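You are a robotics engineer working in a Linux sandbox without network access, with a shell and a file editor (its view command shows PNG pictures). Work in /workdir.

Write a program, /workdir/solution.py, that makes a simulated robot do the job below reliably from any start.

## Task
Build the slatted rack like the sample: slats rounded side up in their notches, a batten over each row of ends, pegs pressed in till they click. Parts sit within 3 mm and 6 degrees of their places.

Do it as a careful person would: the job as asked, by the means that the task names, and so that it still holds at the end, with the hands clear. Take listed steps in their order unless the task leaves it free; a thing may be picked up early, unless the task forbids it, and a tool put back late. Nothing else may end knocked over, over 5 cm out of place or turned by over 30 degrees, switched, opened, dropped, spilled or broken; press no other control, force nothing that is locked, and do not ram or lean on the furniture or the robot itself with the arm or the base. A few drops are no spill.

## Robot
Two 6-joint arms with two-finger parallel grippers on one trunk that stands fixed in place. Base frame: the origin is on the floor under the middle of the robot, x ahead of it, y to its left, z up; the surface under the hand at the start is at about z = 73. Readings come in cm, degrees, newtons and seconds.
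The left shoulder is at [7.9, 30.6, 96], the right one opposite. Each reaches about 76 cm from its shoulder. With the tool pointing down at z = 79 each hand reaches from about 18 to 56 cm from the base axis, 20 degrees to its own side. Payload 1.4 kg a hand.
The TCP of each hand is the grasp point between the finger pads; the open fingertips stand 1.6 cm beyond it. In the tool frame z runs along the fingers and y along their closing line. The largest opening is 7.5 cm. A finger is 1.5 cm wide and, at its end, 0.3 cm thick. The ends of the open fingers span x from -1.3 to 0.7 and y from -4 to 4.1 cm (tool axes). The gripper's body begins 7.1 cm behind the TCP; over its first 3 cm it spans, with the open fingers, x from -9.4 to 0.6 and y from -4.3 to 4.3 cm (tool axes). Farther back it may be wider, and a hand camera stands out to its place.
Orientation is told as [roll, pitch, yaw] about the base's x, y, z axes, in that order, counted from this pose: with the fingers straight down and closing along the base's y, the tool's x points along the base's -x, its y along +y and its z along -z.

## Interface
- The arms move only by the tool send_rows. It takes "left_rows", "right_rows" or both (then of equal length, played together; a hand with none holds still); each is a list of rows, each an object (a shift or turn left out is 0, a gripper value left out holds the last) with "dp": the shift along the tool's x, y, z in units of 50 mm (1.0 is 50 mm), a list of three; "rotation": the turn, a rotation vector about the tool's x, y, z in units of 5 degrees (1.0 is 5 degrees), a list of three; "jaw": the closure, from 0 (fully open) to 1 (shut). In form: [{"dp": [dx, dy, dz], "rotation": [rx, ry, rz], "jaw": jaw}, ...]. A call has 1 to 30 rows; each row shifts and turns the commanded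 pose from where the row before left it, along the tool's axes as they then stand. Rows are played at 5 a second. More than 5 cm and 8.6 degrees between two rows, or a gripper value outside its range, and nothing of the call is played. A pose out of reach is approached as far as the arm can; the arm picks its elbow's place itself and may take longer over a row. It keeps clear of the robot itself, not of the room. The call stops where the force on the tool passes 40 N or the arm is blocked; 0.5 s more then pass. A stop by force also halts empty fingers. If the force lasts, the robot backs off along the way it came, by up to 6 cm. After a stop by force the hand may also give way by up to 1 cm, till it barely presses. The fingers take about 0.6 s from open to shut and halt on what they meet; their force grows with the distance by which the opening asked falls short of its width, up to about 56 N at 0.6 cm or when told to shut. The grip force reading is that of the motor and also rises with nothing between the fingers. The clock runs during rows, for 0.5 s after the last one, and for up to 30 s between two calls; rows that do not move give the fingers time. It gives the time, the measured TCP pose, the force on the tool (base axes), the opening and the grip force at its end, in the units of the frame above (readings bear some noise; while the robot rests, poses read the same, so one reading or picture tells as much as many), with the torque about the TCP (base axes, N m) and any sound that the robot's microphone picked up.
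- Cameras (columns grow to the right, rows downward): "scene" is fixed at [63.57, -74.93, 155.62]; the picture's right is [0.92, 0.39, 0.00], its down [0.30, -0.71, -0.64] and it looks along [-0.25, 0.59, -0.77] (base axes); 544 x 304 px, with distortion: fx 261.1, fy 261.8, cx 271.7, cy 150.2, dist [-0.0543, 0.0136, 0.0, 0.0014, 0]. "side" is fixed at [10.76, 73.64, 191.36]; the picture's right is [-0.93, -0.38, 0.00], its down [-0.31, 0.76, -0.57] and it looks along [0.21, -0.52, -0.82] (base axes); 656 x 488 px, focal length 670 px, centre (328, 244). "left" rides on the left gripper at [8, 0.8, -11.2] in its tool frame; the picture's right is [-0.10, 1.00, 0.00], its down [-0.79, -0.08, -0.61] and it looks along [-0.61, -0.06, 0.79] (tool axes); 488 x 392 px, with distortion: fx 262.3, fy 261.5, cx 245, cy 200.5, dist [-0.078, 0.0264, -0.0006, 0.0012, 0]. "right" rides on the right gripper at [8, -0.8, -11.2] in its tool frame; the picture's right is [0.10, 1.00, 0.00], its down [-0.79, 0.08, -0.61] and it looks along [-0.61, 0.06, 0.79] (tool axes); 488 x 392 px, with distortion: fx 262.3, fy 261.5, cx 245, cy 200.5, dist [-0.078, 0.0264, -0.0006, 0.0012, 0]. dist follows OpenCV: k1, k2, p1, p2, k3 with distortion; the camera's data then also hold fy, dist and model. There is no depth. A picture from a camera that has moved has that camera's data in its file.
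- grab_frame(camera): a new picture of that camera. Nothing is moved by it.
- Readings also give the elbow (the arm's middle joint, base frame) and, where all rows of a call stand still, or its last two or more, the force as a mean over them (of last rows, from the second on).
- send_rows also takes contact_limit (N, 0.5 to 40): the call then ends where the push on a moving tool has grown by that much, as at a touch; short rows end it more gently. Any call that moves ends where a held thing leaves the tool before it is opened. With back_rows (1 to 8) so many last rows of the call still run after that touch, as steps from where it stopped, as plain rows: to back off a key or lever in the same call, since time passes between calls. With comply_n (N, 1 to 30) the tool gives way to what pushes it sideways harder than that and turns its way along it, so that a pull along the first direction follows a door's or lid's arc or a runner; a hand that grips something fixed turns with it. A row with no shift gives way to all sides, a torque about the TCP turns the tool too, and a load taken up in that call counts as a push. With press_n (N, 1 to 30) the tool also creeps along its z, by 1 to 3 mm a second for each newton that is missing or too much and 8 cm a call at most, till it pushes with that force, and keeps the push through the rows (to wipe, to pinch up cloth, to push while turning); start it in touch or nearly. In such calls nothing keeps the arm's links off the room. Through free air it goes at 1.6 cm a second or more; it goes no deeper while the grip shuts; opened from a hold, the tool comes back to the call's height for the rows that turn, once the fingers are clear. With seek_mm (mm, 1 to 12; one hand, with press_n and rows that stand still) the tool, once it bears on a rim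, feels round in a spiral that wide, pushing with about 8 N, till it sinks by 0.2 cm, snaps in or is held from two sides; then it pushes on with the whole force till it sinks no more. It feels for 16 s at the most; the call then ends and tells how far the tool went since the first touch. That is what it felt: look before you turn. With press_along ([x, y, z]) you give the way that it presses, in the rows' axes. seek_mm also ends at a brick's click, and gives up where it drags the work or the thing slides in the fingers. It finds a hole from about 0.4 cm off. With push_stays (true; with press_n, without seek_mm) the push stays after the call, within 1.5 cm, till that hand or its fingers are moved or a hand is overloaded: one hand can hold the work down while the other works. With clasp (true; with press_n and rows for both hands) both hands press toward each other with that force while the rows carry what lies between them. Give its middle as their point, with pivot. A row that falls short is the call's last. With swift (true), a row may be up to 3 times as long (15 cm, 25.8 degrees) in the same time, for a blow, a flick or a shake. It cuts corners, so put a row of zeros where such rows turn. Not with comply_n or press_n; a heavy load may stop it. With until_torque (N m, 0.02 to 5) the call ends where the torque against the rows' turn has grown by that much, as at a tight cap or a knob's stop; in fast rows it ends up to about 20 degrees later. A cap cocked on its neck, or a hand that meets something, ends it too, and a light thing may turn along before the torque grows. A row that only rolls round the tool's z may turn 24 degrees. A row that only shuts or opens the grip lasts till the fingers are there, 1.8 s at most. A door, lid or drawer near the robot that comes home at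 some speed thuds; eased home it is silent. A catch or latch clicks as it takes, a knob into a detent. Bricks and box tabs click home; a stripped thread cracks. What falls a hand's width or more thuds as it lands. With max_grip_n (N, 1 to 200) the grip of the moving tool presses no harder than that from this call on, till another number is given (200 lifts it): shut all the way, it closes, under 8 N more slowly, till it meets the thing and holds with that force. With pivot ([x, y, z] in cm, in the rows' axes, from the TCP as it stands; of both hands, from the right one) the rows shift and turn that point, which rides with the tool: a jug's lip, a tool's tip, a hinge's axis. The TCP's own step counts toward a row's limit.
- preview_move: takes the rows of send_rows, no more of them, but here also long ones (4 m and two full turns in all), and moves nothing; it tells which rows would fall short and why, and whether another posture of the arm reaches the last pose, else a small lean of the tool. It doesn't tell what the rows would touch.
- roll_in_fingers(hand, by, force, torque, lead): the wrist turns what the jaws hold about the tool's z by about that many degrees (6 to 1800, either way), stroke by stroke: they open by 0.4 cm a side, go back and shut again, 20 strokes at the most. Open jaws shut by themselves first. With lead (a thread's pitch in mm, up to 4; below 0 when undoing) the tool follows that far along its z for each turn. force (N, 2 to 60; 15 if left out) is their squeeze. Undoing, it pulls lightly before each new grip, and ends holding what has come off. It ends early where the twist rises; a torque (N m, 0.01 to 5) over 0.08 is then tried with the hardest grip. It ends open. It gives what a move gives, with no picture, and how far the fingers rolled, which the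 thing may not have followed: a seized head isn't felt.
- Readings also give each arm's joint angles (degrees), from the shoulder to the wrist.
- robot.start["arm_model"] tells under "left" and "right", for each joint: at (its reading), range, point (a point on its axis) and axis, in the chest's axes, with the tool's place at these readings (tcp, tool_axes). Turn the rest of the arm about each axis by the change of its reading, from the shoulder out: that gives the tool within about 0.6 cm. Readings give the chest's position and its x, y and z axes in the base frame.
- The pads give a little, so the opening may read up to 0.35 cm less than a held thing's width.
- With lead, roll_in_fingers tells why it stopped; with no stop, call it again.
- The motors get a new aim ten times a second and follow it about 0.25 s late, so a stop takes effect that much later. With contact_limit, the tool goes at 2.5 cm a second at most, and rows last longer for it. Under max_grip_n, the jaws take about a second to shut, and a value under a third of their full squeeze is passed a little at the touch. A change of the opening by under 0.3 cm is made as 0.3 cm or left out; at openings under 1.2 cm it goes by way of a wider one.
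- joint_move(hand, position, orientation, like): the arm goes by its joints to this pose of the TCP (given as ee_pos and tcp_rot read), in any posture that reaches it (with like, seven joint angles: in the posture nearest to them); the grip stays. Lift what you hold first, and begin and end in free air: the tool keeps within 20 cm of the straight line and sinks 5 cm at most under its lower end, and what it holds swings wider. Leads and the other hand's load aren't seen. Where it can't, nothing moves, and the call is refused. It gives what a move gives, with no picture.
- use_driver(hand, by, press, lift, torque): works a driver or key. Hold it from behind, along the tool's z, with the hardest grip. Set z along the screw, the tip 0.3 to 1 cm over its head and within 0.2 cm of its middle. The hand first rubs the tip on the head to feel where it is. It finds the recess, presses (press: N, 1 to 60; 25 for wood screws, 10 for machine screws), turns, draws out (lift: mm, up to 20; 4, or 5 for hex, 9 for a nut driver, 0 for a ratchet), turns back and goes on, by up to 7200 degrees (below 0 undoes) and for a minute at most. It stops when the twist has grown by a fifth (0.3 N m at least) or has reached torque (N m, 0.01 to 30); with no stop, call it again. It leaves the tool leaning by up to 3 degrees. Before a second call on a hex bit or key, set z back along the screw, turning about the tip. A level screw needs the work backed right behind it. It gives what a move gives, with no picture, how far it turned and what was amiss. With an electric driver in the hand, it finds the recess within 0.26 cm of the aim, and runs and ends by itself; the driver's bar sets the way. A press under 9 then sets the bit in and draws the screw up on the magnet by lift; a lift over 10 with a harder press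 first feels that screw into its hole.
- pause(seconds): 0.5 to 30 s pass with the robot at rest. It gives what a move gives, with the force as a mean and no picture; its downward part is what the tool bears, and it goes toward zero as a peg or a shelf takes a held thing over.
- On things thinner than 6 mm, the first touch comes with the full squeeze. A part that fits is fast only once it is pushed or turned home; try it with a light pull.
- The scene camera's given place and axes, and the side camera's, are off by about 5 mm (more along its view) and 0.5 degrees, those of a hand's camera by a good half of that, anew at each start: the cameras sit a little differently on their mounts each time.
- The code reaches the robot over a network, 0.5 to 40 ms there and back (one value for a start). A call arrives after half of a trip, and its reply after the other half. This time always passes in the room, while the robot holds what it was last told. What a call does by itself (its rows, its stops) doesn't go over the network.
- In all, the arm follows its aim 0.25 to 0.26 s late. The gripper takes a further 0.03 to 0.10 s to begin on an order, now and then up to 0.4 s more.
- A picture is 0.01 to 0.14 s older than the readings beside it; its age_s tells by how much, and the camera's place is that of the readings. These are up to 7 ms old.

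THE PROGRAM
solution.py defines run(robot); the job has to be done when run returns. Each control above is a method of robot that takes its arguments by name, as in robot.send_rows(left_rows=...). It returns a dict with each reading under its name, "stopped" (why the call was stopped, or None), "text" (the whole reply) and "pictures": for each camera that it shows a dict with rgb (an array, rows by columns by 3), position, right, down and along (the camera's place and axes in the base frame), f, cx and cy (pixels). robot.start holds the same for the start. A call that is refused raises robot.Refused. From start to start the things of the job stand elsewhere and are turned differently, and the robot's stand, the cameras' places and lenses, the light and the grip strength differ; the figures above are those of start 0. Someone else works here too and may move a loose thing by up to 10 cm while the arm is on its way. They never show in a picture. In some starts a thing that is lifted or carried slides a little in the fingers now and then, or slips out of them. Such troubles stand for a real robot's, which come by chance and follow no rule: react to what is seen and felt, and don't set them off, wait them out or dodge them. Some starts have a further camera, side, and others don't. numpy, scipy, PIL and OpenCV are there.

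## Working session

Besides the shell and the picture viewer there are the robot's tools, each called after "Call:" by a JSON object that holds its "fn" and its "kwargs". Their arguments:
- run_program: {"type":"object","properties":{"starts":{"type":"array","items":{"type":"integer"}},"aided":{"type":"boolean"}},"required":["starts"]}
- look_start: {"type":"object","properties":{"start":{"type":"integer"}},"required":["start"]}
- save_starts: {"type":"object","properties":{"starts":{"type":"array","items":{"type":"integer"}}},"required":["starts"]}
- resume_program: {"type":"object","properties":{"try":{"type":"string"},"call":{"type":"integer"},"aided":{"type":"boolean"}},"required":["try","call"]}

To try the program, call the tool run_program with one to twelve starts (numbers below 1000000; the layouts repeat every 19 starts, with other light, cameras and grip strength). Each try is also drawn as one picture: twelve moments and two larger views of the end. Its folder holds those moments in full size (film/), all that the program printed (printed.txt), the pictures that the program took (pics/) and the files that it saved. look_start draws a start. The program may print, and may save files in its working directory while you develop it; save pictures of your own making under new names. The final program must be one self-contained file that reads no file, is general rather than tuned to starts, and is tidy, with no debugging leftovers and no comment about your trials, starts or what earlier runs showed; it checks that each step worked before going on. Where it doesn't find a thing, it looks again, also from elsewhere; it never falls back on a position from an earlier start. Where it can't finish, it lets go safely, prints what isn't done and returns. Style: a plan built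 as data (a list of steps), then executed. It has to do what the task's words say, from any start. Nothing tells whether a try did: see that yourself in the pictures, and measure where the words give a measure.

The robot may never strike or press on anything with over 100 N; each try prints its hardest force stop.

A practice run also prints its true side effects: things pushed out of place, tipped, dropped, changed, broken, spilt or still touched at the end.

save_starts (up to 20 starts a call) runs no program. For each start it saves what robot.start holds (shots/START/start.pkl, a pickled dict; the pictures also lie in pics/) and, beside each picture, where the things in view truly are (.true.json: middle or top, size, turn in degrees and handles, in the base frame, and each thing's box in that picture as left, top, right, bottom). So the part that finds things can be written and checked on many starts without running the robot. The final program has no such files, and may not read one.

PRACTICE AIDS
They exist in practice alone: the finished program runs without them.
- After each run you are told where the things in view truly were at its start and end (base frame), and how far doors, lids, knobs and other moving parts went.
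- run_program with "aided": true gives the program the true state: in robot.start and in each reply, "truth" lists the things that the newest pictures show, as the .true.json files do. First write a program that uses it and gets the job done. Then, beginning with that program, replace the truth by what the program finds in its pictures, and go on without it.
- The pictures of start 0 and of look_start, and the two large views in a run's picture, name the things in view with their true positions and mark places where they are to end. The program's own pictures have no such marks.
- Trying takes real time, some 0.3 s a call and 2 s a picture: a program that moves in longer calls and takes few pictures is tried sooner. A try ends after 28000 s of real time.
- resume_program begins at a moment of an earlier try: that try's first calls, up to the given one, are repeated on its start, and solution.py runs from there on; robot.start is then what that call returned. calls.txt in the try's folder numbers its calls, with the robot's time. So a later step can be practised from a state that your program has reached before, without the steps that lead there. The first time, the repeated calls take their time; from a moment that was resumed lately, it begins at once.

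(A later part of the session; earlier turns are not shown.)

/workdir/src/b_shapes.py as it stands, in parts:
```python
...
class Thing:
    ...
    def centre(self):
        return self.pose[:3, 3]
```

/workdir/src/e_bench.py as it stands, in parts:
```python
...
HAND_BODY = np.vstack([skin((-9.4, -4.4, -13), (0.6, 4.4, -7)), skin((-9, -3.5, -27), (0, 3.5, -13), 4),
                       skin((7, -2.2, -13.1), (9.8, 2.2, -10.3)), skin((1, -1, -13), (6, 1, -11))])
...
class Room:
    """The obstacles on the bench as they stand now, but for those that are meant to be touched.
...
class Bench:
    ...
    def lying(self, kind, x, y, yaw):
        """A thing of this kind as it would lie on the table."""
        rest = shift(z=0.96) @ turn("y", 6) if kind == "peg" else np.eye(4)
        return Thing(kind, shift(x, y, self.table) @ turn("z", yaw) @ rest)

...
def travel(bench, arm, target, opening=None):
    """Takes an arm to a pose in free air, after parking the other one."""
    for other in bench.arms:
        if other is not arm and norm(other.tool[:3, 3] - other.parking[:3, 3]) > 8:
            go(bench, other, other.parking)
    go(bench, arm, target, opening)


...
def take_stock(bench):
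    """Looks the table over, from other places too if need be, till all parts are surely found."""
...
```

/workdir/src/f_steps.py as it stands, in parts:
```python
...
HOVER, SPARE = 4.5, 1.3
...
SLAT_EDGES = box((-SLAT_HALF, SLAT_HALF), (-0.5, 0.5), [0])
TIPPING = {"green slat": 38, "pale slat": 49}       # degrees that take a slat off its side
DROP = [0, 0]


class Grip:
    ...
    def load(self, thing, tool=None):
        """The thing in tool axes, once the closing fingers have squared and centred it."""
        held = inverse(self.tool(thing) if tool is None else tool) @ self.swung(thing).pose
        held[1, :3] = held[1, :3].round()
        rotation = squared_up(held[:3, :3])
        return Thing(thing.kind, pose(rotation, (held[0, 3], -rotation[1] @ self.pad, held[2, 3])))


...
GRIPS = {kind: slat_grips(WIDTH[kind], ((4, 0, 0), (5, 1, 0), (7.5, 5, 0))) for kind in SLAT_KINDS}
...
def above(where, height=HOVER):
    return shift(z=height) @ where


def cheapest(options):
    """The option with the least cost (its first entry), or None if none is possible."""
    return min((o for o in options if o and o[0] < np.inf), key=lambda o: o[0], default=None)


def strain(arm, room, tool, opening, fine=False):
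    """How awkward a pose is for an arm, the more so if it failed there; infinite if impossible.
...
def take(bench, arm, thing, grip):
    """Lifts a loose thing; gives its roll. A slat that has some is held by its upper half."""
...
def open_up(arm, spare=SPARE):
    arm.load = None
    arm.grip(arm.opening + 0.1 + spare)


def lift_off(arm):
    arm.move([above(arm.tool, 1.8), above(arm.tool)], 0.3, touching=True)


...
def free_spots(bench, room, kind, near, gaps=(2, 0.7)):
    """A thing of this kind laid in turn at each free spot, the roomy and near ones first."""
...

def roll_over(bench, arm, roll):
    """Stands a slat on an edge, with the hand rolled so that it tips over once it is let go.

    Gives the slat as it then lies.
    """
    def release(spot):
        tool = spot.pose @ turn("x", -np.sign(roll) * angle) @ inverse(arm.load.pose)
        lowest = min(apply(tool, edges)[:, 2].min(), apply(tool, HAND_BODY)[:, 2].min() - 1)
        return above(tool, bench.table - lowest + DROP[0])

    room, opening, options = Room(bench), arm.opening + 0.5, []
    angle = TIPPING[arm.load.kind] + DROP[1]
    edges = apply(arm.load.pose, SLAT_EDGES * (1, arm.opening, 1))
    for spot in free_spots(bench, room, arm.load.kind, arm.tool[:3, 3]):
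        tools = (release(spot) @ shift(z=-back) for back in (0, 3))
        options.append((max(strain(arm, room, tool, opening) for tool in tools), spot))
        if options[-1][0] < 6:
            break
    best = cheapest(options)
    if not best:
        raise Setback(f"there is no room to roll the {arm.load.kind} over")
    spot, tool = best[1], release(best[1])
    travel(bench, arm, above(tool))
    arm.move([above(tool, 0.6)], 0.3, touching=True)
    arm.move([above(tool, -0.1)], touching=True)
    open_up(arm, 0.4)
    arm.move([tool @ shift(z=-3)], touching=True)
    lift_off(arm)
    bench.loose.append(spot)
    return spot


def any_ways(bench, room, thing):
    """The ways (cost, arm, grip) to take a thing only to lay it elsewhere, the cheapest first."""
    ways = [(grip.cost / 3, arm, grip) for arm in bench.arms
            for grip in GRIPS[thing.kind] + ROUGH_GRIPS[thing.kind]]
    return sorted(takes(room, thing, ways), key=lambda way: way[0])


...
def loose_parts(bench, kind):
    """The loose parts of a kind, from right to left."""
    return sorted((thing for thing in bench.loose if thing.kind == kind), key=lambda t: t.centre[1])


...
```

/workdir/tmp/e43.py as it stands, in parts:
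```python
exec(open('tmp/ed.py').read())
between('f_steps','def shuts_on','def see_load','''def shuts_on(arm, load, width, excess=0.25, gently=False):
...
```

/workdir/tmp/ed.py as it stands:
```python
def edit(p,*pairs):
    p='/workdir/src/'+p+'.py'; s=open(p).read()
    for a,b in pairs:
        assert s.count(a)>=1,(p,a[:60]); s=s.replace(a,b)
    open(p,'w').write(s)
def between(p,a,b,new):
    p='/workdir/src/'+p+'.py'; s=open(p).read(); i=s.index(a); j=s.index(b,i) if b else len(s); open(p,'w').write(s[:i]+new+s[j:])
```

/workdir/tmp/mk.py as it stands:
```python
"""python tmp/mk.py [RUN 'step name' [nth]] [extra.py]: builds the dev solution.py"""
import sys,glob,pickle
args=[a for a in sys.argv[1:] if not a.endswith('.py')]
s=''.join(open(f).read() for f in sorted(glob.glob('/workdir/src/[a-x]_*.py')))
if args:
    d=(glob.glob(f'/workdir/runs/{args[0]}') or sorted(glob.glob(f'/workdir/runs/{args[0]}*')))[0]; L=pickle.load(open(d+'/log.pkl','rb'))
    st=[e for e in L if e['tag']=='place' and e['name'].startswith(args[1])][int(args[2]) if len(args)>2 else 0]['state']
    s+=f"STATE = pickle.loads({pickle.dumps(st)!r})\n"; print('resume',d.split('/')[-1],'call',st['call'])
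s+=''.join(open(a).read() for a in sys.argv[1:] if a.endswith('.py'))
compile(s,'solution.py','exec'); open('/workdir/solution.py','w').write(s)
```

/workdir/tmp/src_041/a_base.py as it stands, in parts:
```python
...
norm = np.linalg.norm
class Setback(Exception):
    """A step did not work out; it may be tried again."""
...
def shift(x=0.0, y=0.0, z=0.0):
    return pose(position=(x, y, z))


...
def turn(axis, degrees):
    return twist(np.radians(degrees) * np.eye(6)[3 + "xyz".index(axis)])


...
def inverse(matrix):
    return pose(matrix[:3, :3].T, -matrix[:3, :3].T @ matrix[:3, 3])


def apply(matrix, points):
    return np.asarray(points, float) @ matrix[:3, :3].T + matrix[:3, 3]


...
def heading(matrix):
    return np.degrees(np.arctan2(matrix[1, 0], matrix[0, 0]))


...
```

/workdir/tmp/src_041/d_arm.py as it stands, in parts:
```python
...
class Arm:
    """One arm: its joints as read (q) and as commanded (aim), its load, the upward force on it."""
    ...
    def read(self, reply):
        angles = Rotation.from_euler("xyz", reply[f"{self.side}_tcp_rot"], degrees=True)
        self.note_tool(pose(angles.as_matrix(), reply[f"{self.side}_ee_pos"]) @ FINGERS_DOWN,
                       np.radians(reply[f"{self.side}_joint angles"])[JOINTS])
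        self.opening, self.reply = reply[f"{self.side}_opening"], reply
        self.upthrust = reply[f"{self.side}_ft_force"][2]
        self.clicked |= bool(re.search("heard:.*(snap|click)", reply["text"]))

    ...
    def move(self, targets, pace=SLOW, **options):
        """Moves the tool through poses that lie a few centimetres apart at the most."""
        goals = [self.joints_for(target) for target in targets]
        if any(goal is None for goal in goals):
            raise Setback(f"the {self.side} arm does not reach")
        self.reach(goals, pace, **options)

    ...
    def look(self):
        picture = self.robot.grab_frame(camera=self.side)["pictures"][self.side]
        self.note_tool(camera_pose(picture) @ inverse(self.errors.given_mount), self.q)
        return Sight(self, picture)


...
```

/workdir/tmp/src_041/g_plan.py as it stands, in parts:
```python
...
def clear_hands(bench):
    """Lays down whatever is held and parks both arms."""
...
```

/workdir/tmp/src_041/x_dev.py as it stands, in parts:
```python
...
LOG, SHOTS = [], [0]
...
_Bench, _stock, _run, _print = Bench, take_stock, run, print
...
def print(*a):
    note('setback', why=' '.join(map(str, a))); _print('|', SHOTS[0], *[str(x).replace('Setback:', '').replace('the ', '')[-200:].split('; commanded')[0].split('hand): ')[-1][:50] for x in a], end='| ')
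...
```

```bash
cd /workdir; python - <<'E'
import pickle,numpy as np
L=pickle.load(open('/workdir/runs/043_start36/log.pkl','rb'))
ref=None
for e in L:
    if e['tag'] in('send','look') and 22<=e['shot']<=28 and e.get('truth') is not None:
        now=[(t['centre'],t['yaw'],t['tilt']) for t in e['truth'] if 'pale' in t['name'] and t['centre'][1]<-8]
        if e['tag']=='send': print(e['shot'],e['rows'],'o',e['opening'],np.round(e['tool'][:3,3],2),'z',np.round(e['tool'][:3,2],2),'Fz',e['force'][2],now)
    if e['tag']=='rings' and 22<=e['shot']<=28: print(e['shot'],'rings',np.round(e['marks'].astype(float),2))
E
```

```text
22 rings [0.52 0.55 0.55]
22 8 o 2.6 [40.89 15.19 78.26] z [ 0.37 -0.02 -0.93] Fz 2.0 []
22 3 o 2.6 [40.82 14.99 78.13] z [ 0.37 -0.02 -0.93] Fz 0.2 []
22 3 o 2.6 [41.03 14.86 78.33] z [ 0.38 -0.02 -0.93] Fz -1.0 []
22 7 o 2.6 [40.99 14.91 77.39] z [ 0.38 -0.02 -0.93] Fz 1.0 []
22 3 o 1.18 [40.98 14.92 77.37] z [ 0.38 -0.02 -0.93] Fz 1.7 []
22 10 o 1.18 [40.99 14.94 82.16] z [ 0.38 -0.02 -0.93] Fz -1.5 []
22 30 o 1.18 [35.61 30.95 82.32] z [ 0.33 -0.83 -0.45] Fz 0.2 []
22 2 o 1.18 [35.46 31.25 82.29] z [ 0.35 -0.83 -0.43] Fz 1.8 []
22 6 o 1.18 [35.68 31.43 78.74] z [ 0.36 -0.84 -0.42] Fz 1.4 []
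22 4 o 1.18 [35.48 31.21 77.94] z [ 0.36 -0.83 -0.42] Fz 0.0 []
22 3 o 1.68 [35.46 31.17 77.87] z [ 0.36 -0.84 -0.42] Fz 1.2 []
22 13 o 1.68 [34.72 33.73 79.38] z [ 0.36 -0.84 -0.41] Fz 0.0 []
22 8 o 1.68 [34.89 33.78 83.84] z [ 0.36 -0.84 -0.41] Fz -0.6 []
22 3 o 1.68 [35.03 33.8  85.77] z [ 0.36 -0.84 -0.41] Fz -0.2 []
23 15 o 2.58 [35.96 30.06 79.21] z [ 0.37  0.04 -0.93] Fz -0.3 []
24 3 o 2.58 [35.28 29.67 76.67] z [ 0.37  0.04 -0.93] Fz 1.8 []
25 rings [0.05 0.02 0.54]
25 7 o 2.58 [35.36 29.66 74.86] z [ 0.37  0.05 -0.93] Fz 1.1 []
25 6 o 2.58 [35.36 29.69 74.76] z [ 0.37  0.05 -0.93] Fz 16.5 []
25 3 o 2.58 [35.3  29.66 74.78] z [ 0.37  0.05 -0.93] Fz 8.9 []
25 2 o 2.58 [35.27 29.67 74.8 ] z [ 0.36  0.05 -0.93] Fz 6.4 []
25 12 o 2.58 [35.44 29.69 75.5 ] z [ 0.36  0.05 -0.93] Fz -1.5 []
25 3 o 1.06 [35.45 29.68 75.55] z [ 0.36  0.05 -0.93] Fz -0.1 []
25 9 o 1.06 [35.37 29.7  78.79] z [ 0.37  0.05 -0.93] Fz -2.0 []
25 23 o 1.06 [35.29 39.71 79.63] z [ 0.35  0.7  -0.62] Fz 0.5 []
25 7 o 1.06 [35.86 39.56 75.98] z [ 0.37  0.71 -0.6 ] Fz 0.8 []
25 6 o 1.06 [35.5  39.71 75.33] z [ 0.36  0.71 -0.61] Fz 1.8 []
25 3 o 1.57 [35.47 39.83 75.39] z [ 0.36  0.71 -0.6 ] Fz 1.6 []
25 15 o 1.57 [34.38 37.64 77.1 ] z [ 0.36  0.71 -0.6 ] Fz -1.7 []
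25 8 o 1.57 [34.57 37.64 81.65] z [ 0.36  0.71 -0.6 ] Fz -1.8 []
25 3 o 1.57 [34.76 37.61 83.65] z [ 0.36  0.71 -0.6 ] Fz -1.4 []
26 11 o 2.58 [35.37 42.02 79.09] z [ 0.37  0.   -0.93] Fz -0.7 []
27 3 o 2.58 [35.33 41.85 76.91] z [ 0.37  0.01 -0.93] Fz 0.8 []
28 rings [0.03 0.04 0.48]
28 8 o 2.58 [35.63 41.58 74.98] z [ 0.38  0.   -0.92] Fz 0.6 []
28 6 o 2.55 [35.51 41.72 74.83] z [ 0.38  0.   -0.93] Fz 11.4 []
28 3 o 2.55 [35.47 41.67 74.81] z [ 0.38  0.   -0.93] Fz 9.4 []
28 1 o 2.56 [35.46 41.66 74.82] z [ 0.38 -0.   -0.93] Fz 8.9 []
28 12 o 2.58 [35.46 41.63 75.52] z [ 0.37 -0.   -0.93] Fz -0.2 []
28 3 o 1.06 [35.47 41.65 75.52] z [ 0.38 -0.   -0.93] Fz -0.1 []
28 10 o 1.06 [35.43 41.65 78.89] z [ 0.37  0.   -0.93] Fz -2.1 []
28 22 o 1.06 [35.39 39.71 79.59] z [ 0.36  0.71 -0.61] Fz 1.5 []
28 7 o 1.06 [35.42 39.81 75.81] z [ 0.35  0.71 -0.61] Fz -0.3 []
28 4 o 1.06 [35.53 39.81 75.27] z [ 0.35  0.71 -0.6 ] Fz 2.1 []
28 3 o 1.57 [35.66 39.91 75.46] z [ 0.36  0.72 -0.59] Fz 2.2 []
28 14 o 1.57 [34.64 37.8  77.3 ] z [ 0.36  0.71 -0.6 ] Fz -1.8 []
28 8 o 1.57 [34.73 37.81 81.91] z [ 0.36  0.71 -0.6 ] Fz -1.6 []
28 3 o 1.57 [34.88 37.81 83.97] z [ 0.36  0.71 -0.6 ] Fz -1.0 []
```

View /workdir/runs/043_start36/film.png

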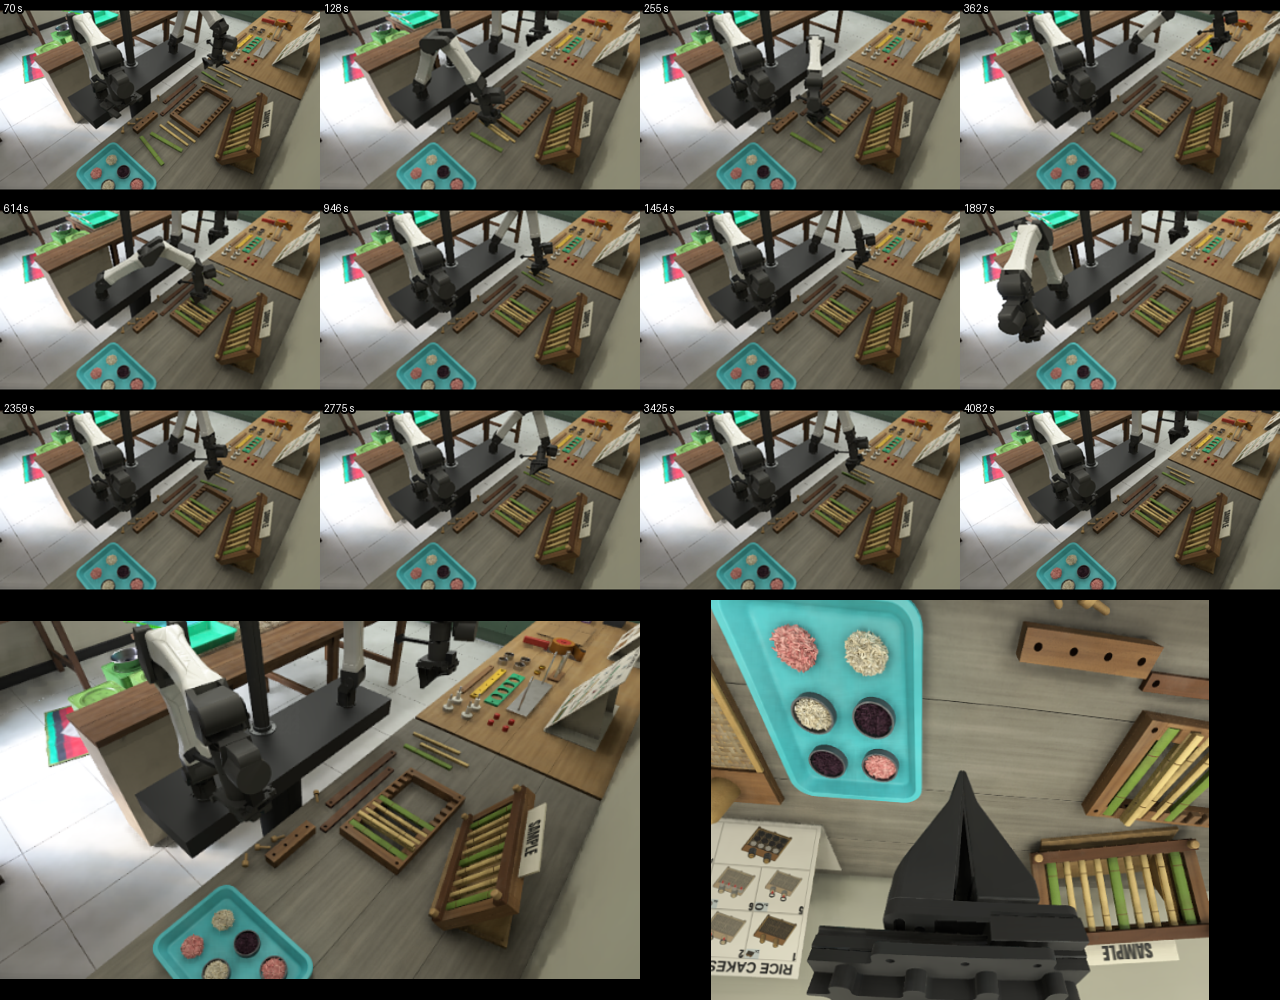

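```bash
cd /workdir && python - <<'E'
import pickle,numpy as np
L=pickle.load(open('/workdir/runs/043_start36/log.pkl','rb'))
for shot in (25,28,37,86,111):
    es=[e for e in L if e['tag']=='send' and e['shot']==shot]
    for e in es[-10:-1]:
        tr=[t for t in e.get('truth') or [] if 'pale' in t['name']]
        t=min(tr,key=lambda t:np.linalg.norm(t['centre']-e['tool'][:3,3]-(4,0,0))) if tr else None
        print(shot,'o',e['opening'],np.round(e['tool'][:3,3],2),'Fz',e['force'][2],t and (t['centre'],t['yaw'],t['tilt'],t['foot_top_z']))
    print()
E
```

```text
25 o 2.58 [35.44 29.69 75.5 ] Fz -1.5 ([40.5, 30.8, 73.6], -82.0, 90, [73.0, 74.3])
25 o 1.06 [35.45 29.68 75.55] Fz -0.1 ([40.5, 30.7, 73.7], -82.0, 90, [73.0, 74.3])
25 o 1.06 [35.37 29.7  78.79] Fz -2.0 ([40.5, 30.7, 77.0], -38.0, 90, [76.3, 77.8])
25 o 1.06 [35.29 39.71 79.63] Fz 0.5 ([40.3, 41.5, 78.2], 91.0, 42, [77.2, 79.1])
25 o 1.06 [35.86 39.56 75.98] Fz 0.8 ([40.8, 41.4, 74.5], 90.0, 41, [73.5, 75.5])
25 o 1.06 [35.5  39.71 75.33] Fz 1.8 ([40.5, 41.5, 73.8], 91.0, 42, [72.9, 74.7])
25 o 1.57 [35.47 39.83 75.39] Fz 1.6 ([40.5, 42.2, 73.6], -90.0, 90, [73.0, 74.3])
25 o 1.57 [34.38 37.64 77.1 ] Fz -1.7 ([40.5, 42.2, 73.6], -90.0, 90, [73.0, 74.3])
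25 o 1.57 [34.57 37.64 81.65] Fz -1.8 ([40.5, 42.2, 73.6], -90.0, 90, [73.0, 74.3])

28 o 2.58 [35.46 41.63 75.52] Fz -0.2 ([40.5, 42.2, 73.6], -90.0, 90, [73.0, 74.3])
28 o 1.06 [35.47 41.65 75.52] Fz -0.1 ([40.5, 42.1, 73.7], -91.0, 90, [73.0, 74.3])
28 o 1.06 [35.43 41.65 78.89] Fz -2.1 ([40.5, 42.1, 77.1], -101.0, 90, [76.4, 77.8])
28 o 1.06 [35.39 39.71 79.59] Fz 1.5 ([40.3, 41.5, 78.2], 92.0, 41, [77.2, 79.1])
28 o 1.06 [35.42 39.81 75.81] Fz -0.3 ([40.3, 41.5, 74.3], 93.0, 41, [73.2, 75.3])
28 o 1.06 [35.53 39.81 75.27] Fz 2.1 ([40.4, 41.6, 73.8], 92.0, 41, [72.9, 74.7])
28 o 1.57 [35.66 39.91 75.46] Fz 2.2 ([40.4, 42.4, 73.6], -89.0, 90, [73.0, 74.3])
28 o 1.57 [34.64 37.8  77.3 ] Fz -1.8 ([40.4, 42.4, 73.6], -89.0, 90, [73.0, 74.3])
28 o 1.57 [34.73 37.81 81.91] Fz -1.6 ([40.4, 42.4, 73.6], -89.0, 90, [73.0, 74.3])

37 o 2.58 [36.09 41.88 75.46] Fz -1.8 ([40.4, 42.5, 73.6], -89.0, 90, [73.0, 74.3])
37 o 1.06 [36.1  41.88 75.47] Fz 0.2 ([40.4, 42.4, 73.7], -88.0, 91, [73.0, 74.3])
37 o 1.06 [36.14 41.76 78.78] Fz -2.3 ([40.5, 42.2, 77.0], -82.0, 91, [76.4, 77.7])
37 o 1.06 [35.76 39.71 79.69] Fz 1.3 ([40.1, 41.4, 78.4], 91.0, 42, [77.4, 79.4])
37 o 1.06 [35.43 39.78 75.8 ] Fz 0.2 ([39.7, 41.5, 74.4], 91.0, 42, [73.5, 75.3])
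37 o 1.06 [35.57 39.82 75.24] Fz 2.7 ([39.8, 41.5, 73.9], 91.0, 42, [72.9, 74.8])
37 o 1.57 [35.59 40.01 75.46] Fz 1.3 ([39.8, 43.4, 73.6], -89.0, 179, [73.0, 74.2])
37 o 1.57 [34.39 37.63 77.12] Fz -0.8 ([39.8, 43.4, 73.6], -89.0, 180, [73.0, 74.2])
37 o 1.57 [34.41 37.64 81.62] Fz -1.5 ([39.8, 43.4, 73.6], -89.0, 180, [73.0, 74.2])

86 o 2.6 [35.6  41.95 75.41] Fz 0.0 None
86 o 1.18 [35.58 41.95 75.45] Fz -0.1 ([40.8, 42.4, 73.6], -89.0, 180, [73.0, 74.2])
86 o 1.18 [35.5  41.87 79.08] Fz -1.3 ([40.8, 42.3, 77.4], -89.0, 180, [76.7, 78.0])
86 o 1.18 [35.48 43.96 79.37] Fz 1.4 ([40.7, 43.2, 77.9], -90.0, 131, [77.0, 78.9])
86 o 1.18 [35.47 43.84 75.66] Fz 1.1 ([40.7, 43.1, 74.3], -90.0, 132, [73.4, 75.1])
86 o 1.18 [35.6  44.07 75.16] Fz 0.2 ([40.8, 43.3, 73.7], -90.0, 131, [72.8, 74.6])
86 o 1.67 [35.8  43.94 75.32] Fz 1.1 ([40.9, 42.9, 73.6], -90.0, 161, [72.9, 74.4])
86 o 1.68 [34.44 46.01 76.74] Fz -1.1 ([35.3, 46.9, 73.6], 92.0, 0, [73.0, 74.2])
86 o 1.68 [34.48 45.99 81.17] Fz -1.5 ([35.3, 46.9, 73.6], 92.0, 0, [73.0, 74.2])

111 o 2.6 [33.93 43.51 75.43] Fz -1.1 ([35.3, 46.9, 73.6], 92.0, 0, [73.0, 74.2])
111 o 1.18 [33.9  43.51 75.43] Fz 0.1 ([35.3, 46.9, 73.6], 92.0, 0, [73.0, 74.2])
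111 o 1.18 [33.81 43.4  79.06] Fz -1.7 ([42.5, 44.9, 77.3], -82.0, 180, [76.7, 77.9])
111 o 1.18 [31.94 44.12 79.43] Fz -0.1 ([40.7, 43.4, 78.0], -90.0, 132, [77.1, 78.9])
111 o 1.18 [31.81 43.74 75.68] Fz 0.8 ([35.3, 46.9, 73.6], 92.0, 0, [73.0, 74.2])
111 o 1.18 [32.04 43.93 75.16] Fz -0.7 ([35.3, 46.9, 73.6], 92.0, 0, [73.0, 74.2])
111 o 1.67 [32.13 43.85 75.32] Fz 1.0 ([35.3, 46.9, 73.6], 92.0, 0, [73.0, 74.2])
111 o 1.68 [30.96 46.02 76.85] Fz -0.6 ([35.3, 46.9, 73.6], 92.0, 0, [73.0, 74.2])
111 o 1.68 [31.07 46.08 81.29] Fz -1.2 ([35.3, 46.9, 73.6], 92.0, 0, [73.0, 74.2])
```

```bash
cd /workdir && python - <<'E'
import pickle,numpy as np
L=pickle.load(open('/workdir/runs/041_start36/log.pkl','rb'))
for shot in (136,180,245):
    es=[e for e in L if e['tag']=='send' and e['shot']==shot and e['side']=='right']
    for e in es[-7:-2]:
        tr=[t for t in e.get('truth') or [] if 'pale' in t['name'] and t['centre'][1]<-8]
        t=tr[0] if tr else None
        print(shot,'o',e['opening'],np.round(e['tool'][:3,3],2),'Fz',e['force'][2],t and (t['centre'],t['yaw'],t['tilt'],t['foot_top_z']))
    print()
L=pickle.load(open('/workdir/runs/043_start36/log.pkl','rb'))
for shot in sorted({e['shot'] for e in L if e['tag']=='rings' and e['shot']>186}):
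    es=[e for e in L if e['tag']=='send' and e['shot']==shot and e['side']=='left']
    out=[]
    for e in es[-7:]:
        tr=[t for t in e.get('truth') or [] if 'green' in t['name'] and t['centre'][1]>25]
        if tr: out.append((e['opening'],tr[0]['tilt'],tr[0]['centre'][2]))
    print(shot,out)
E
```

```text
136 o 1.09 [ 39.53 -20.05  75.45] Fz 1.4 ([44.0, -19.0, 74.8], -88.0, 36, [73.9, 75.8])
136 o 1.09 [ 39.36 -20.05  74.84] Fz 2.0 ([43.9, -18.9, 74.2], -87.0, 36, [73.2, 75.2])
136 o 2.48 [ 39.38 -19.79  75.18] Fz 2.7 ([43.8, -18.0, 73.6], 91.0, 90, [73.0, 74.3])
136 o 2.49 [ 38.36 -22.36  76.7 ] Fz -2.0 ([43.8, -18.0, 73.6], 91.0, 90, [73.0, 74.3])
136 o 2.49 [ 38.6  -22.43  81.25] Fz -1.3 ([43.8, -18.0, 73.6], 91.0, 90, [73.0, 74.3])

180 o 1.09 [ 40.45 -22.8   75.24] Fz 1.9 ([44.7, -20.0, 74.7], -59.0, 37, [73.7, 75.7])
180 o 1.09 [ 39.85 -22.71  74.67] Fz 0.3 ([44.1, -19.9, 74.1], -58.0, 36, [73.2, 75.0])
180 o 2.46 [ 39.71 -22.37  75.16] Fz 2.5 ([43.6, -19.0, 73.6], 120.0, 90, [73.0, 74.3])
180 o 2.49 [ 39.75 -25.33  76.33] Fz -0.7 ([43.6, -19.0, 73.6], 120.0, 90, [73.0, 74.3])
180 o 2.49 [ 39.91 -25.4   80.6 ] Fz -1.2 ([43.6, -19.0, 73.6], 120.0, 90, [73.0, 74.3])

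245 o 1.09 [ 44.59 -19.83  75.66] Fz 0.1 ([44.6, -19.5, 75.1], -58.0, 36, [74.2, 76.0])
245 o 1.09 [ 44.8  -19.99  75.09] Fz 0.9 ([44.8, -19.7, 74.6], -59.0, 37, [73.6, 75.5])
245 o 2.49 [ 44.77 -19.98  75.16] Fz 2.3 ([44.5, -19.1, 73.6], 122.0, 90, [73.0, 74.3])
245 o 2.49 [ 44.13 -22.47  76.4 ] Fz -0.7 ([44.5, -19.1, 73.6], 122.0, 90, [73.0, 74.3])
245 o 2.49 [ 44.1  -22.48  80.77] Fz -1.4 ([44.5, -19.1, 73.6], 122.0, 90, [73.0, 74.3])

188 []
211 []
234 []
257 []
280 []
303 []
326 []
349 []
372 []
395 []
418 []
441 []
464 []
487 []
510 []
533 []
```

```bash
cd /workdir && cat > tmp/x_roll.py <<'E'
def release(bench,arm,sign,angle,drop,soft,spare,home):
    room, opening = Room(bench), arm.opening + 1.3
    edges = apply(arm.load.pose, SLAT_EDGES * (1, arm.opening, 1))
    def tool_of(spot):
        tool = spot.pose @ turn("x", sign * angle) @ inverse(arm.load.pose)
        low=apply(tool, edges)[:, 2].min(); lowest = min(low, apply(tool, HAND_BODY)[:, 2].min() - 0.6)
        return above(tool, bench.table - lowest + drop), low-lowest
    best=None
    for n,spot in enumerate(free_spots(bench, room, arm.load.kind, home)):
        c=max(strain(arm, room, tool_of(spot)[0] @ shift(z=-b), opening) for b in (0,3))
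        if best is None or c<best[0]: best=(c,spot)
        if c<6 or n>150: break
    spot=best[1]; tool,gap=tool_of(spot)
    travel(bench, arm, above(tool))
    arm.move([above(tool, 0.6)], 0.3, touching=True)
    arm.move([above(tool, -0.15)], touching=True)
    def state():
        tr=[t for t in arm.reply.get('truth') or [] if t['name'].endswith(spot.kind)]
        return min(tr,key=lambda t:norm(t['centre']-spot.centre))
    s0=state()
    if soft: arm.grip(0,max_grip_n=2)
    s1=state()
    open_up(arm, spare); s2=state()
    arm.move([tool @ shift(z=-3)], touching=True); s3=state()
    lift_off(arm); t=state()
    _print(f"[{s0['tilt']} f{s0['foot_top_z'][0]} {s1['tilt']} {s2['tilt']} {s3['tilt']} {t['tilt']}]",end=' ')
    yaw=t['yaw']-90; yaw+=180*round((heading(spot.pose)-yaw)/180)
    thing=bench.lying(spot.kind,*t['centre'][:2],yaw if t['tilt']!=90 else heading(spot.pose)); bench.loose.append(thing); return thing,t['tilt']
def work_round(bench):
    clear_hands(bench); take_stock(bench); t0=time.time(); kind='pale slat'
    thing=min(loose_parts(bench,kind),key=lambda t:norm(t.centre[:2]-(42,-28))); home=np.array([40,-28,73.])
    variants=[(56,1,0.4),(56,0,1.3),(56,1,1.3),(49,1,1.3),(56,0,0.4),(49,1,0.4),(49,0,1.3)]*3; v=0; errors=0
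    while v<len(variants) and time.time()-t0<900 and errors<3:
        try:
            way=[w for w in any_ways(bench,Room(bench,[thing]),thing) if w[2] in GRIPS[kind]]
            _,arm,grip=way[0]
            roll=take(bench,arm,thing,grip)
            if abs(roll)==90:
                a,soft,spare=variants[v]; v+=1; _print(f'\nV{a},{soft},{spare} l{grip.lean}',end=' ')
                thing,tilt=release(bench,arm,-np.sign(roll),a,0,soft,spare,home)
            else:
                _print(f's{roll}',end='')
                thing,tilt=release(bench,arm,1,60,[1.5,3,2,4][SHOTS[0]//2%4],0,1.3,home)
        except Exception as e:
            _print(f'!{SHOTS[0]} {str(e)[-40:]};',end=' '); errors+=1
            clear_hands(bench); take_stock(bench)
            thing=min(loose_parts(bench,kind),key=lambda t:norm(t.centre-thing.centre))
        for a in bench.arms: a.tried=[]
    return True
E
python tmp/mk.py 041_start30 "seat_slat slat 3 from" 0 tmp/x_roll.py; python - <<'E'
import pickle
L=pickle.load(open('/workdir/runs/041_start30/log.pkl','rb'))
st=[e for e in L if e['tag']=='place' and e['name'].startswith('seat_slat slat 3')][0]['state']
print([(k,p[:2,3].round().tolist()) for k,p in st['loose'] if 'slat' in k], st['frame'][:2,3])
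E
cat runs/041_start30/printed.txt | cut -c1-300
```

```text
resume 041_start30 call 112
[('green slat', [66.0, -26.0]), ('green slat', [61.0, 33.0]), ('pale slat', [58.0, -21.0]), ('pale slat', [55.0, 38.0]), ('pale slat', [55.0, 26.0]), ('pale slat', [68.0, 46.0]), ('pale slat', [42.0, 51.0])] [55.88616248  4.87877439]
[stock 28: 15+0] [stock 182: 0+15] | 182 The rack is built.| 
```

Call:
{"fn": "resume_program", "kwargs": {"try": "041_start30", "call": 112, "aided": true}}

```text
start 30: the program ran to its end; ended at 878 s after 316 calls; force stops 0; side effects: none; picture: runs/044_start30/film.png
truly, at the start (base frame, cm): notched rack frame middle [56.0, 3.9, 74.5], turned -92.0 degrees; wide green slat middle [61.6, 32.0, 73.6], turned -86.0 degrees; narrow pale slat middle [42.2, 50.1, 73.6], turned -112.0 degrees; narrow pale slat middle [69.0, 45.0, 73.6], turned 98.0 degrees; narrow pale slat middle [55.3, 37.3, 73.6], turned -87.0 degrees; wide green slat middle [66.0, -26.9, 73.6], turned -92.0 degrees; narrow pale slat middle [55.7, 24.9, 73.6], turned -87.0 degrees; narrow pale slat middle [47.7, -40.2, 73.6], turned -71.0 degrees; narrow pale slat middle [57.3, -21.6, 73.6], turned 81.0 degrees; wide green slat middle [61.2, -32.5, 73.6], turned -98.0 degrees; dark batten middle [35.4, 7.2, 73.5], turned -83.0 degrees; dark batten middle [41.8, 5.0, 73.5], turned -90.0 degrees; wooden peg middle [46.6, -32.5, 73.9], turned -128.0 degrees; wooden peg middle [36.5, -14.7, 73.9], turned 40.0 degrees; wooden peg middle [30.4, -32.7, 73.7], turned -82.0 degrees; wooden peg middle [44.4, -20.5, 73.7], turned 13.0 degrees
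truly, at the end (base frame, cm): 
[stock 20: 12+2] s0[60 f76.6 60 0 0 0] s0[60 f74.1 60 0 0 0] s0!26 min() iterable argument is empty; [stock 46: 12+2] s180[120 f74.4 120 180 180 180] s180[122 f75.5 122 180 180 180] s180!52 min() iterable argument is empty; [stock 72: 13+2] s180!74 min() iterable argument is empty; [stock 94: 12+2] | 94 near left peg), press_peg (near left peg), lay_out|
```

```bash
cd /workdir && python - <<'E'
import pickle,numpy as np
L=pickle.load(open('/workdir/runs/044_start30/log.pkl','rb'))
for e in L:
    if e['tag'] in('send','look') and (e['shot'] in (25,26,51,52)):
        tr=e.get('truth'); 
        print(e['shot'],e['tag'],e.get('opening'),np.round(e['tool'][:3,3],1) if 'tool' in e else '',None if tr is None else len(tr),[(t['centre'],t['tilt']) for t in tr or [] if 'pale' in t['name'] and t['centre'][1]<-14])
E
```

```text
25 look 2.57  16 [([55.6, -35.2, 73.6], 0)]
25 send 2.57 [ 52.8 -36.8  77.5] 16 [([55.6, -35.2, 73.6], 0)]
26 look 2.57  16 [([55.6, -35.2, 73.6], 0)]
26 send 2.57 [ 52.1 -36.7  74.7] 16 [([55.6, -35.2, 73.6], 0)]
26 send 2.57 [ 52.4 -36.7  75.3] 16 [([55.6, -35.2, 73.6], 0)]
26 send 2.57 [ 52.4 -36.7  74.7] 16 [([55.6, -35.2, 73.6], 0)]
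26 send 1.17 [ 52.5 -36.8  74.7] 16 [([55.6, -35.2, 73.6], 0)]
26 send 1.17 [ 52.3 -36.7  79.1] 16 [([55.4, -35.2, 77.9], 0)]
26 send 1.17 [ 51.5 -31.4  80.7] 16 [([52.3, -27.8, 80.3], 54)]
26 send 1.17 [ 50.4 -30.5  81.9] 16 [([51.0, -27.0, 81.4], 60)]
26 send 1.17 [ 50.4 -30.4  77.9] 16 [([50.9, -26.8, 77.4], 60)]
26 send 1.17 [ 50.3 -30.5  77. ] 16 [([50.8, -26.8, 76.5], 60)]
26 send 2.57 [ 50.4 -30.5  77.1] 16 [([53.9, -26.9, 73.6], 180)]
26 send 2.57 [ 48.  -31.5  79. ] 0 []
26 send 2.57 [ 29.  -36.   99.1] 0 []
26 send 0.0 [29.1 36.1 99.2] 0 []
26 send 0.0 [ 26.9 -42.   95.1] 0 []
51 look 2.57  16 [([50.7, -26.7, 73.6], 180)]
51 send 2.57 [ 51.5 -21.6  77.2] 16 [([50.7, -26.7, 73.6], 180)]
52 look 2.57  16 [([50.7, -26.7, 73.6], 180)]
52 send 2.57 [ 51.1 -21.4  74.7] 16 [([50.7, -26.7, 73.6], 180)]
52 send 2.57 [ 51.1 -21.5  74.9] 16 [([50.7, -26.7, 73.6], 180)]
52 send 2.58 [ 51.4 -21.4  74.6] 16 [([50.7, -26.7, 73.6], 180)]
52 send 2.57 [ 51.4 -21.4  75.1] 16 [([50.7, -26.7, 73.6], 180)]
52 send 1.18 [ 51.6 -21.4  75.3] 16 [([51.1, -26.7, 73.7], 177)]
52 send 1.18 [ 51.1 -21.5  78.8] 16 [([50.7, -26.8, 77.1], 177)]
52 send 1.18 [ 49.6 -21.3  81.4] 16 [([50.6, -26.6, 80.5], 123)]
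52 send 1.18 [ 49.7 -21.3  77.2] 16 [([50.7, -26.6, 76.4], 123)]
52 send 1.18 [ 49.8 -21.4  76.6] 16 [([50.8, -26.7, 75.7], 123)]
52 send 2.58 [ 49.8 -21.4  76.5] 16 [([51.5, -26.6, 73.6], 180)]
52 send 2.58 [ 47.2 -20.3  78.2] 0 []
52 send 2.58 [ 29.  -36.   99.3] 0 []
52 send 0.0 [29.1 36.  99.2] 0 []
52 send 0.0 [ 27.1 -42.   94.9] 0 []
```

```bash
cd /workdir && python - <<'E'
s=open('tmp/x_roll.py').read()
s=s.replace("""    arm.move([above(tool, 0.6)], 0.3, touching=True)
""","""    arm.move([above(tool, 0.6)], 0.3, touching=True); arm.look()
""").replace("""                _print(f's{roll}',end='')
                thing,tilt=release(bench,arm,1,60,[1.5,3,2,4][SHOTS[0]//2%4],0,1.3,home)""",
"""                a,h,soft=int(rng.choice([45,60,75,90])),float(rng.choice([0,1.5,3])),int(rng.integers(2))
                if roll==0: h=float(rng.choice([2,3,4]))
                _print(f's{roll},{a},{h},{soft}',end='')
                thing,tilt=release(bench,arm,1,a,h,soft,1.3,home)""").replace("t0=time.time(); kind","t0=time.time(); rng=np.random.default_rng(2); kind").replace("<900 and errors<3","<1300 and errors<4")
s=s.replace("""_print(f"[{s0['tilt']} f{s0['foot_top_z'][0]} {s1['tilt']} {s2['tilt']} {s3['tilt']} {t['tilt']}]",end=' ')""","""_print(f"[{s0['tilt']} f{s0['foot_top_z'][0]-73:.1f} {s1['tilt']} {s2['tilt']} {t['tilt']}]",end=' ')""")
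open('tmp/x_roll.py','w').write(s)
E
python tmp/mk.py 041_start30 "seat_slat slat 3 from" 0 tmp/x_roll.py
```

```text
resume 041_start30 call 112
```

Call:
{"fn": "resume_program", "kwargs": {"try": "041_start30", "call": 112, "aided": true}}

```text
start 30: the program ran to its end; ended at 1111 s after 441 calls; force stops 0; side effects: none; picture: runs/045_start30/film.png
truly, at the start (base frame, cm): notched rack frame middle [56.0, 3.9, 74.5], turned -92.0 degrees; wide green slat middle [61.6, 32.0, 73.6], turned -86.0 degrees; narrow pale slat middle [42.2, 50.1, 73.6], turned -112.0 degrees; narrow pale slat middle [69.0, 45.0, 73.6], turned 98.0 degrees; narrow pale slat middle [55.3, 37.3, 73.6], turned -87.0 degrees; wide green slat middle [66.0, -26.9, 73.6], turned -92.0 degrees; narrow pale slat middle [55.7, 24.9, 73.6], turned -87.0 degrees; narrow pale slat middle [47.7, -40.2, 73.6], turned -71.0 degrees; narrow pale slat middle [57.3, -21.6, 73.6], turned 81.0 degrees; wide green slat middle [61.2, -32.5, 73.6], turned -98.0 degrees; dark batten middle [35.4, 7.2, 73.5], turned -83.0 degrees; dark batten middle [41.8, 5.0, 73.5], turned -90.0 degrees; wooden peg middle [46.6, -32.5, 73.9], turned -128.0 degrees; wooden peg middle [36.5, -14.7, 73.9], turned 40.0 degrees; wooden peg middle [30.4, -32.7, 73.7], turned -82.0 degrees; wooden peg middle [44.4, -20.5, 73.7], turned 13.0 degrees
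truly, at the end (base frame, cm): notched rack frame middle [55.9, 3.9, 74.5], turned -93.0 degrees; wide green slat middle [61.6, 32.0, 73.6], turned -86.0 degrees; narrow pale slat middle [42.2, 50.1, 73.6], turned -112.0 degrees; narrow pale slat middle [69.0, 45.0, 73.6], turned 98.0 degrees; narrow pale slat middle [55.3, 37.3, 73.6], turned -87.0 degrees; wide green slat middle [66.0, -26.9, 73.6], turned -93.0 degrees; narrow pale slat middle [55.7, 24.9, 73.6], turned -87.0 degrees; narrow pale slat middle [55.5, -6.1, 75.4], turned -93.0 degrees; narrow pale slat middle [56.4, -23.1, 73.6], turned -24.0 degrees; wide green slat middle [55.4, -9.4, 75.4], turned -93.0 degrees; dark batten middle [35.4, 7.2, 73.5], turned -83.0 degrees; dark batten middle [41.8, 5.0, 73.5], turned -90.0 degrees; wooden peg middle [46.6, -32.5, 73.9], turned -128.0 degrees; wooden peg middle [36.5, -14.7, 73.9], turned 40.0 degrees; wooden peg middle [30.4, -32.7, 73.7], turned -82.0 degrees; wooden peg middle [44.4, -20.5, 73.7], turned 13.0 degrees
[stock 20: 12+2] s0,90,2.0,0[90 f6.4 90 90 90] 
V56,1,0.4 l22 [35 f0.1 35 90 90] !27 the pale slat is not where it was; [stock 47: 13+2] 
V56,0,1.3 l22 [34 f0.1 34 90 90] !51 the pale slat is not where it was; [stock 71: 13+2] 
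V56,1,1.3 l22 [35 f0.4 34 90 90] 
V49,1,1.3 l22 [43 f0.0 43 34 0] s0,60,2.0,0[61 f0.2 61 0 0] s0,60,4.0,1[60 f3.8 60 0 0] s0,90,2.0,1!86 the right arm does not reach; [stock 106: 13+2] 
V56,0,0.4 l22 [37 f0.4 37 141 141] !111 the fingers missed the pale slat; [stock 131: 13+2] | 131 near left peg), press_peg (near left peg), lay_out|
```

```bash
cd /workdir && python - <<'E'
s=open('tmp/x_roll.py').read()
i=s.index('def work_round')
s=s[:i].replace("yaw if t['tilt']!=90 else heading(spot.pose)","yaw").replace("arm.move([above(tool, -0.15)], touching=True)","arm.move([above(tool, -0.35*(angle<55))], touching=True)").replace("if c<6 or n>150","if c<6 or n>400")
s+='''def work_round(bench):
    clear_hands(bench); take_stock(bench); errors=0; rng=np.random.default_rng(3)
    for kind,limit in (('pale slat',800),('green slat',600)):
        t0=time.time(); sides=0
        thing=min(loose_parts(bench,kind),key=lambda t:norm(t.centre[:2]-(42,-28))); home=np.array([52,-32,73.])
        while time.time()-t0<limit and errors<6:
            try:
                way=[w for w in any_ways(bench,Room(bench,[thing]),thing) if w[2] in GRIPS[kind]]
                _,arm,grip=way[0]
                roll=take(bench,arm,thing,grip); big=int(rng.choice([78,88]))
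                if abs(roll)==90:
                    sides+=1
                    if sides%4:
                        _print(f'B l{grip.lean}',end='')
                        thing,tilt=release(bench,arm,-np.sign(roll),TIPPING[kind],0,1,1.3,home)
                    else:
                        _print(f'away{big}',end='')
                        thing,tilt=release(bench,arm,np.sign(roll),big,0,1,1.3,home)
                else:
                    _print(f'{kind[0]}{roll},{big}',end='')
                    thing,tilt=release(bench,arm,1,big,0,1,1.3,home)
            except Exception as e:
                _print(f'!{SHOTS[0]} {str(e)[-40:]};',end=' '); errors+=1
                clear_hands(bench); take_stock(bench)
                thing=min(loose_parts(bench,kind),key=lambda t:norm(t.centre-thing.centre))
            for a in bench.arms: a.tried=[]
    return True
'''
open('tmp/x_roll.py','w').write(s)
E
python tmp/mk.py 041_start30 "seat_slat slat 3 from" 0 tmp/x_roll.py
```

```text
resume 041_start30 call 112
```

Call:
{"fn": "resume_program", "kwargs": {"try": "041_start30", "call": 112, "aided": true}}

```text
start 30: the program ran to its end; ended at 1311 s after 525 calls; force stops 0; side effects: none; picture: runs/046_start30/film.png
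truly, at the start (base frame, cm): notched rack frame middle [56.0, 3.9, 74.5], turned -92.0 degrees; wide green slat middle [61.6, 32.0, 73.6], turned -86.0 degrees; narrow pale slat middle [42.2, 50.1, 73.6], turned -112.0 degrees; narrow pale slat middle [69.0, 45.0, 73.6], turned 98.0 degrees; narrow pale slat middle [55.3, 37.3, 73.6], turned -87.0 degrees; wide green slat middle [66.0, -26.9, 73.6], turned -92.0 degrees; narrow pale slat middle [55.7, 24.9, 73.6], turned -87.0 degrees; narrow pale slat middle [47.7, -40.2, 73.6], turned -71.0 degrees; narrow pale slat middle [57.3, -21.6, 73.6], turned 81.0 degrees; wide green slat middle [61.2, -32.5, 73.6], turned -98.0 degrees; dark batten middle [35.4, 7.2, 73.5], turned -83.0 degrees; dark batten middle [41.8, 5.0, 73.5], turned -90.0 degrees; wooden peg middle [46.6, -32.5, 73.9], turned -128.0 degrees; wooden peg middle [36.5, -14.7, 73.9], turned 40.0 degrees; wooden peg middle [30.4, -32.7, 73.7], turned -82.0 degrees; wooden peg middle [44.4, -20.5, 73.7], turned 13.0 degrees
truly, at the end (base frame, cm): notched rack frame middle [55.9, 3.9, 74.5], turned -93.0 degrees; wide green slat middle [61.6, 32.0, 73.6], turned -86.0 degrees; narrow pale slat middle [42.2, 50.1, 73.6], turned -112.0 degrees; narrow pale slat middle [69.0, 45.0, 73.6], turned 98.0 degrees; narrow pale slat middle [55.3, 37.3, 73.6], turned -87.0 degrees; wide green slat middle [59.7, -22.0, 73.6], turned -97.0 degrees; narrow pale slat middle [55.7, 24.9, 73.6], turned -87.0 degrees; narrow pale slat middle [55.5, -6.1, 75.4], turned -93.0 degrees; narrow pale slat middle [59.4, -15.3, 73.6], turned -95.0 degrees; wide green slat middle [55.4, -9.4, 75.4], turned -93.0 degrees; dark batten middle [35.4, 7.2, 73.5], turned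 -83.0 degrees; dark batten middle [41.8, 5.0, 73.5], turned -90.0 degrees; wooden peg middle [46.6, -32.5, 73.9], turned -128.0 degrees; wooden peg middle [36.5, -14.7, 73.9], turned 40.0 degrees; wooden peg middle [30.4, -32.7, 73.7], turned -82.0 degrees; wooden peg middle [44.4, -20.5, 73.7], turned 13.0 degrees
[stock 20: 12+2] !22 e commanded pose is now the measured one; [stock 42: 12+2] p0,88[88 f4.2 88 171 180] !45 list index out of range; [stock 65: 13+2] !65 list index out of range; [stock 85: 12+2] !85 list index out of range; [stock 105: 13+2] !105 list index out of range; [stock 125: 13+2] g0,78[78 f2.3 78 0 0] g0,78[78 f2.4 78 0 0] g0,78[78 f2.1 78 0 0] g0,78[78 f2.2 78 0 0] g0,88[88 f3.5 88 0 0] g0,88[88 f3.8 88 0 0] g0,88[88 f3.7 88 0 0] g0,78[78 f1.7 78 0 0] g0,78[78 f2.2 78 0 0] g0,78[78 f2.3 78 0 0] g0,78[78 f2.0 78 0 0] | 158 near left peg), press_peg (near left peg), lay_out|
```

```bash
cd /workdir && cat > tmp/e44.py <<'E'
exec(open('tmp/ed.py').read())
between('f_steps','def roll_over','def any_ways','''def roll_over(bench, arm, roll):
    """Stands a slat on an edge, with the hand rolled so that it tips over as the grip eases.

    Gives the slat as it should then lie.
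    """
    def release(spot):
        tool = spot.pose @ turn("x", -np.sign(roll) * TIPPING[spot.kind]) @ inverse(arm.load.pose)
        lowest = min(apply(tool, edges)[:, 2].min(), apply(tool, HAND_BODY)[:, 2].min() - 0.6)
        return above(tool, bench.table - lowest)

    room, opening, options = Room(bench), arm.opening + SPARE, []
    edges = apply(arm.load.pose, SLAT_EDGES * (1, arm.opening, 1))
    for spot in free_spots(bench, room, arm.load.kind, arm.tool[:3, 3]):
        tools = (release(spot) @ shift(z=-back) for back in (0, 3))
        options.append((max(strain(arm, room, tool, opening) for tool in tools), spot))
        if options[-1][0] < 6:
            break
    best = cheapest(options)
    if not best:
        raise Setback(f"there is no room to roll the {arm.load.kind} over")
    spot, tool = best[1], release(best[1])
    travel(bench, arm, above(tool))
    arm.move([above(tool, 0.6)], 0.3, touching=True)
    arm.move([above(tool, -0.4)], touching=True)
    arm.grip(0, max_grip_n=2)
    open_up(arm)
    arm.move([tool @ shift(z=-3)], touching=True)
    lift_off(arm)
    bench.loose.append(spot)
    return spot


''')
edit('f_steps',("""TIPPING = {"green slat": 38, "pale slat": 49}       # degrees that take a slat off its side
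DROP = [0, 0]
""","""TIPPING = {"green slat": 43, "pale slat": 49}       # degrees that take a slat off its side
"""))
E
python tmp/e44.py
cat > tmp/x_roll.py <<'E'
_roll=slat_roll; SEEN=[0]
def slat_roll(looks):
    SEEN[0]=_roll(looks); return SEEN[0] or 180
_open=open_up; TILTS=[]
def tilt_now(arm,kind='pale slat'):
    tr=[t for t in arm.reply.get('truth') or [] if t['name'].endswith(kind)]
    return min(tr,key=lambda t:norm(t['centre']-arm.tool[:3,3])) if tr else dict(tilt=None,foot_top_z=[0],centre=None)
_grip=Arm.grip
def grip(self,opening,**o):
    if o.get('max_grip_n')==2:
        self.look(); t=tilt_now(self); TILTS.append((t['tilt'],round(t['foot_top_z'][0]-73,1),self.upthrust))
    _grip(self,opening,**o)
Arm.grip=grip
def work_round(bench):
    clear_hands(bench); take_stock(bench); errors=0; t0=time.time(); kind='pale slat'
    thing=min(loose_parts(bench,kind),key=lambda t:norm(t.centre[:2]-(42,-28)))
    while time.time()-t0<700 and errors<4:
        try:
            ways=any_ways(bench,Room(bench,[thing]),thing)
            _,arm,g=([w for w in ways if w[2] in GRIPS[kind]] or ways)[0]
            roll=take(bench,arm,thing,g); TIPPING[kind]=49 if SEEN[0] else 57; TILTS.clear()
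            thing=roll_over(bench,arm,roll); t=tilt_now(arm)
            _print(f"r{SEEN[0]} l{g.lean} {TILTS[0]} -> {t['tilt']} d{apply(inverse(thing.pose),np.array(t['centre']))[1]:.1f};",end=' ')
        except Exception as e:
            _print(f'!{SHOTS[0]} {str(e)[-40:]};',end=' '); errors+=1
            clear_hands(bench); take_stock(bench)
            thing=min(loose_parts(bench,kind),key=lambda t:norm(t.centre-thing.centre))
        for a in bench.arms: a.tried=[]
    return True
E
python tmp/mk.py 041_start30 "seat_slat slat 3 from" 0 tmp/x_roll.py
```

```text
resume 041_start30 call 112
```

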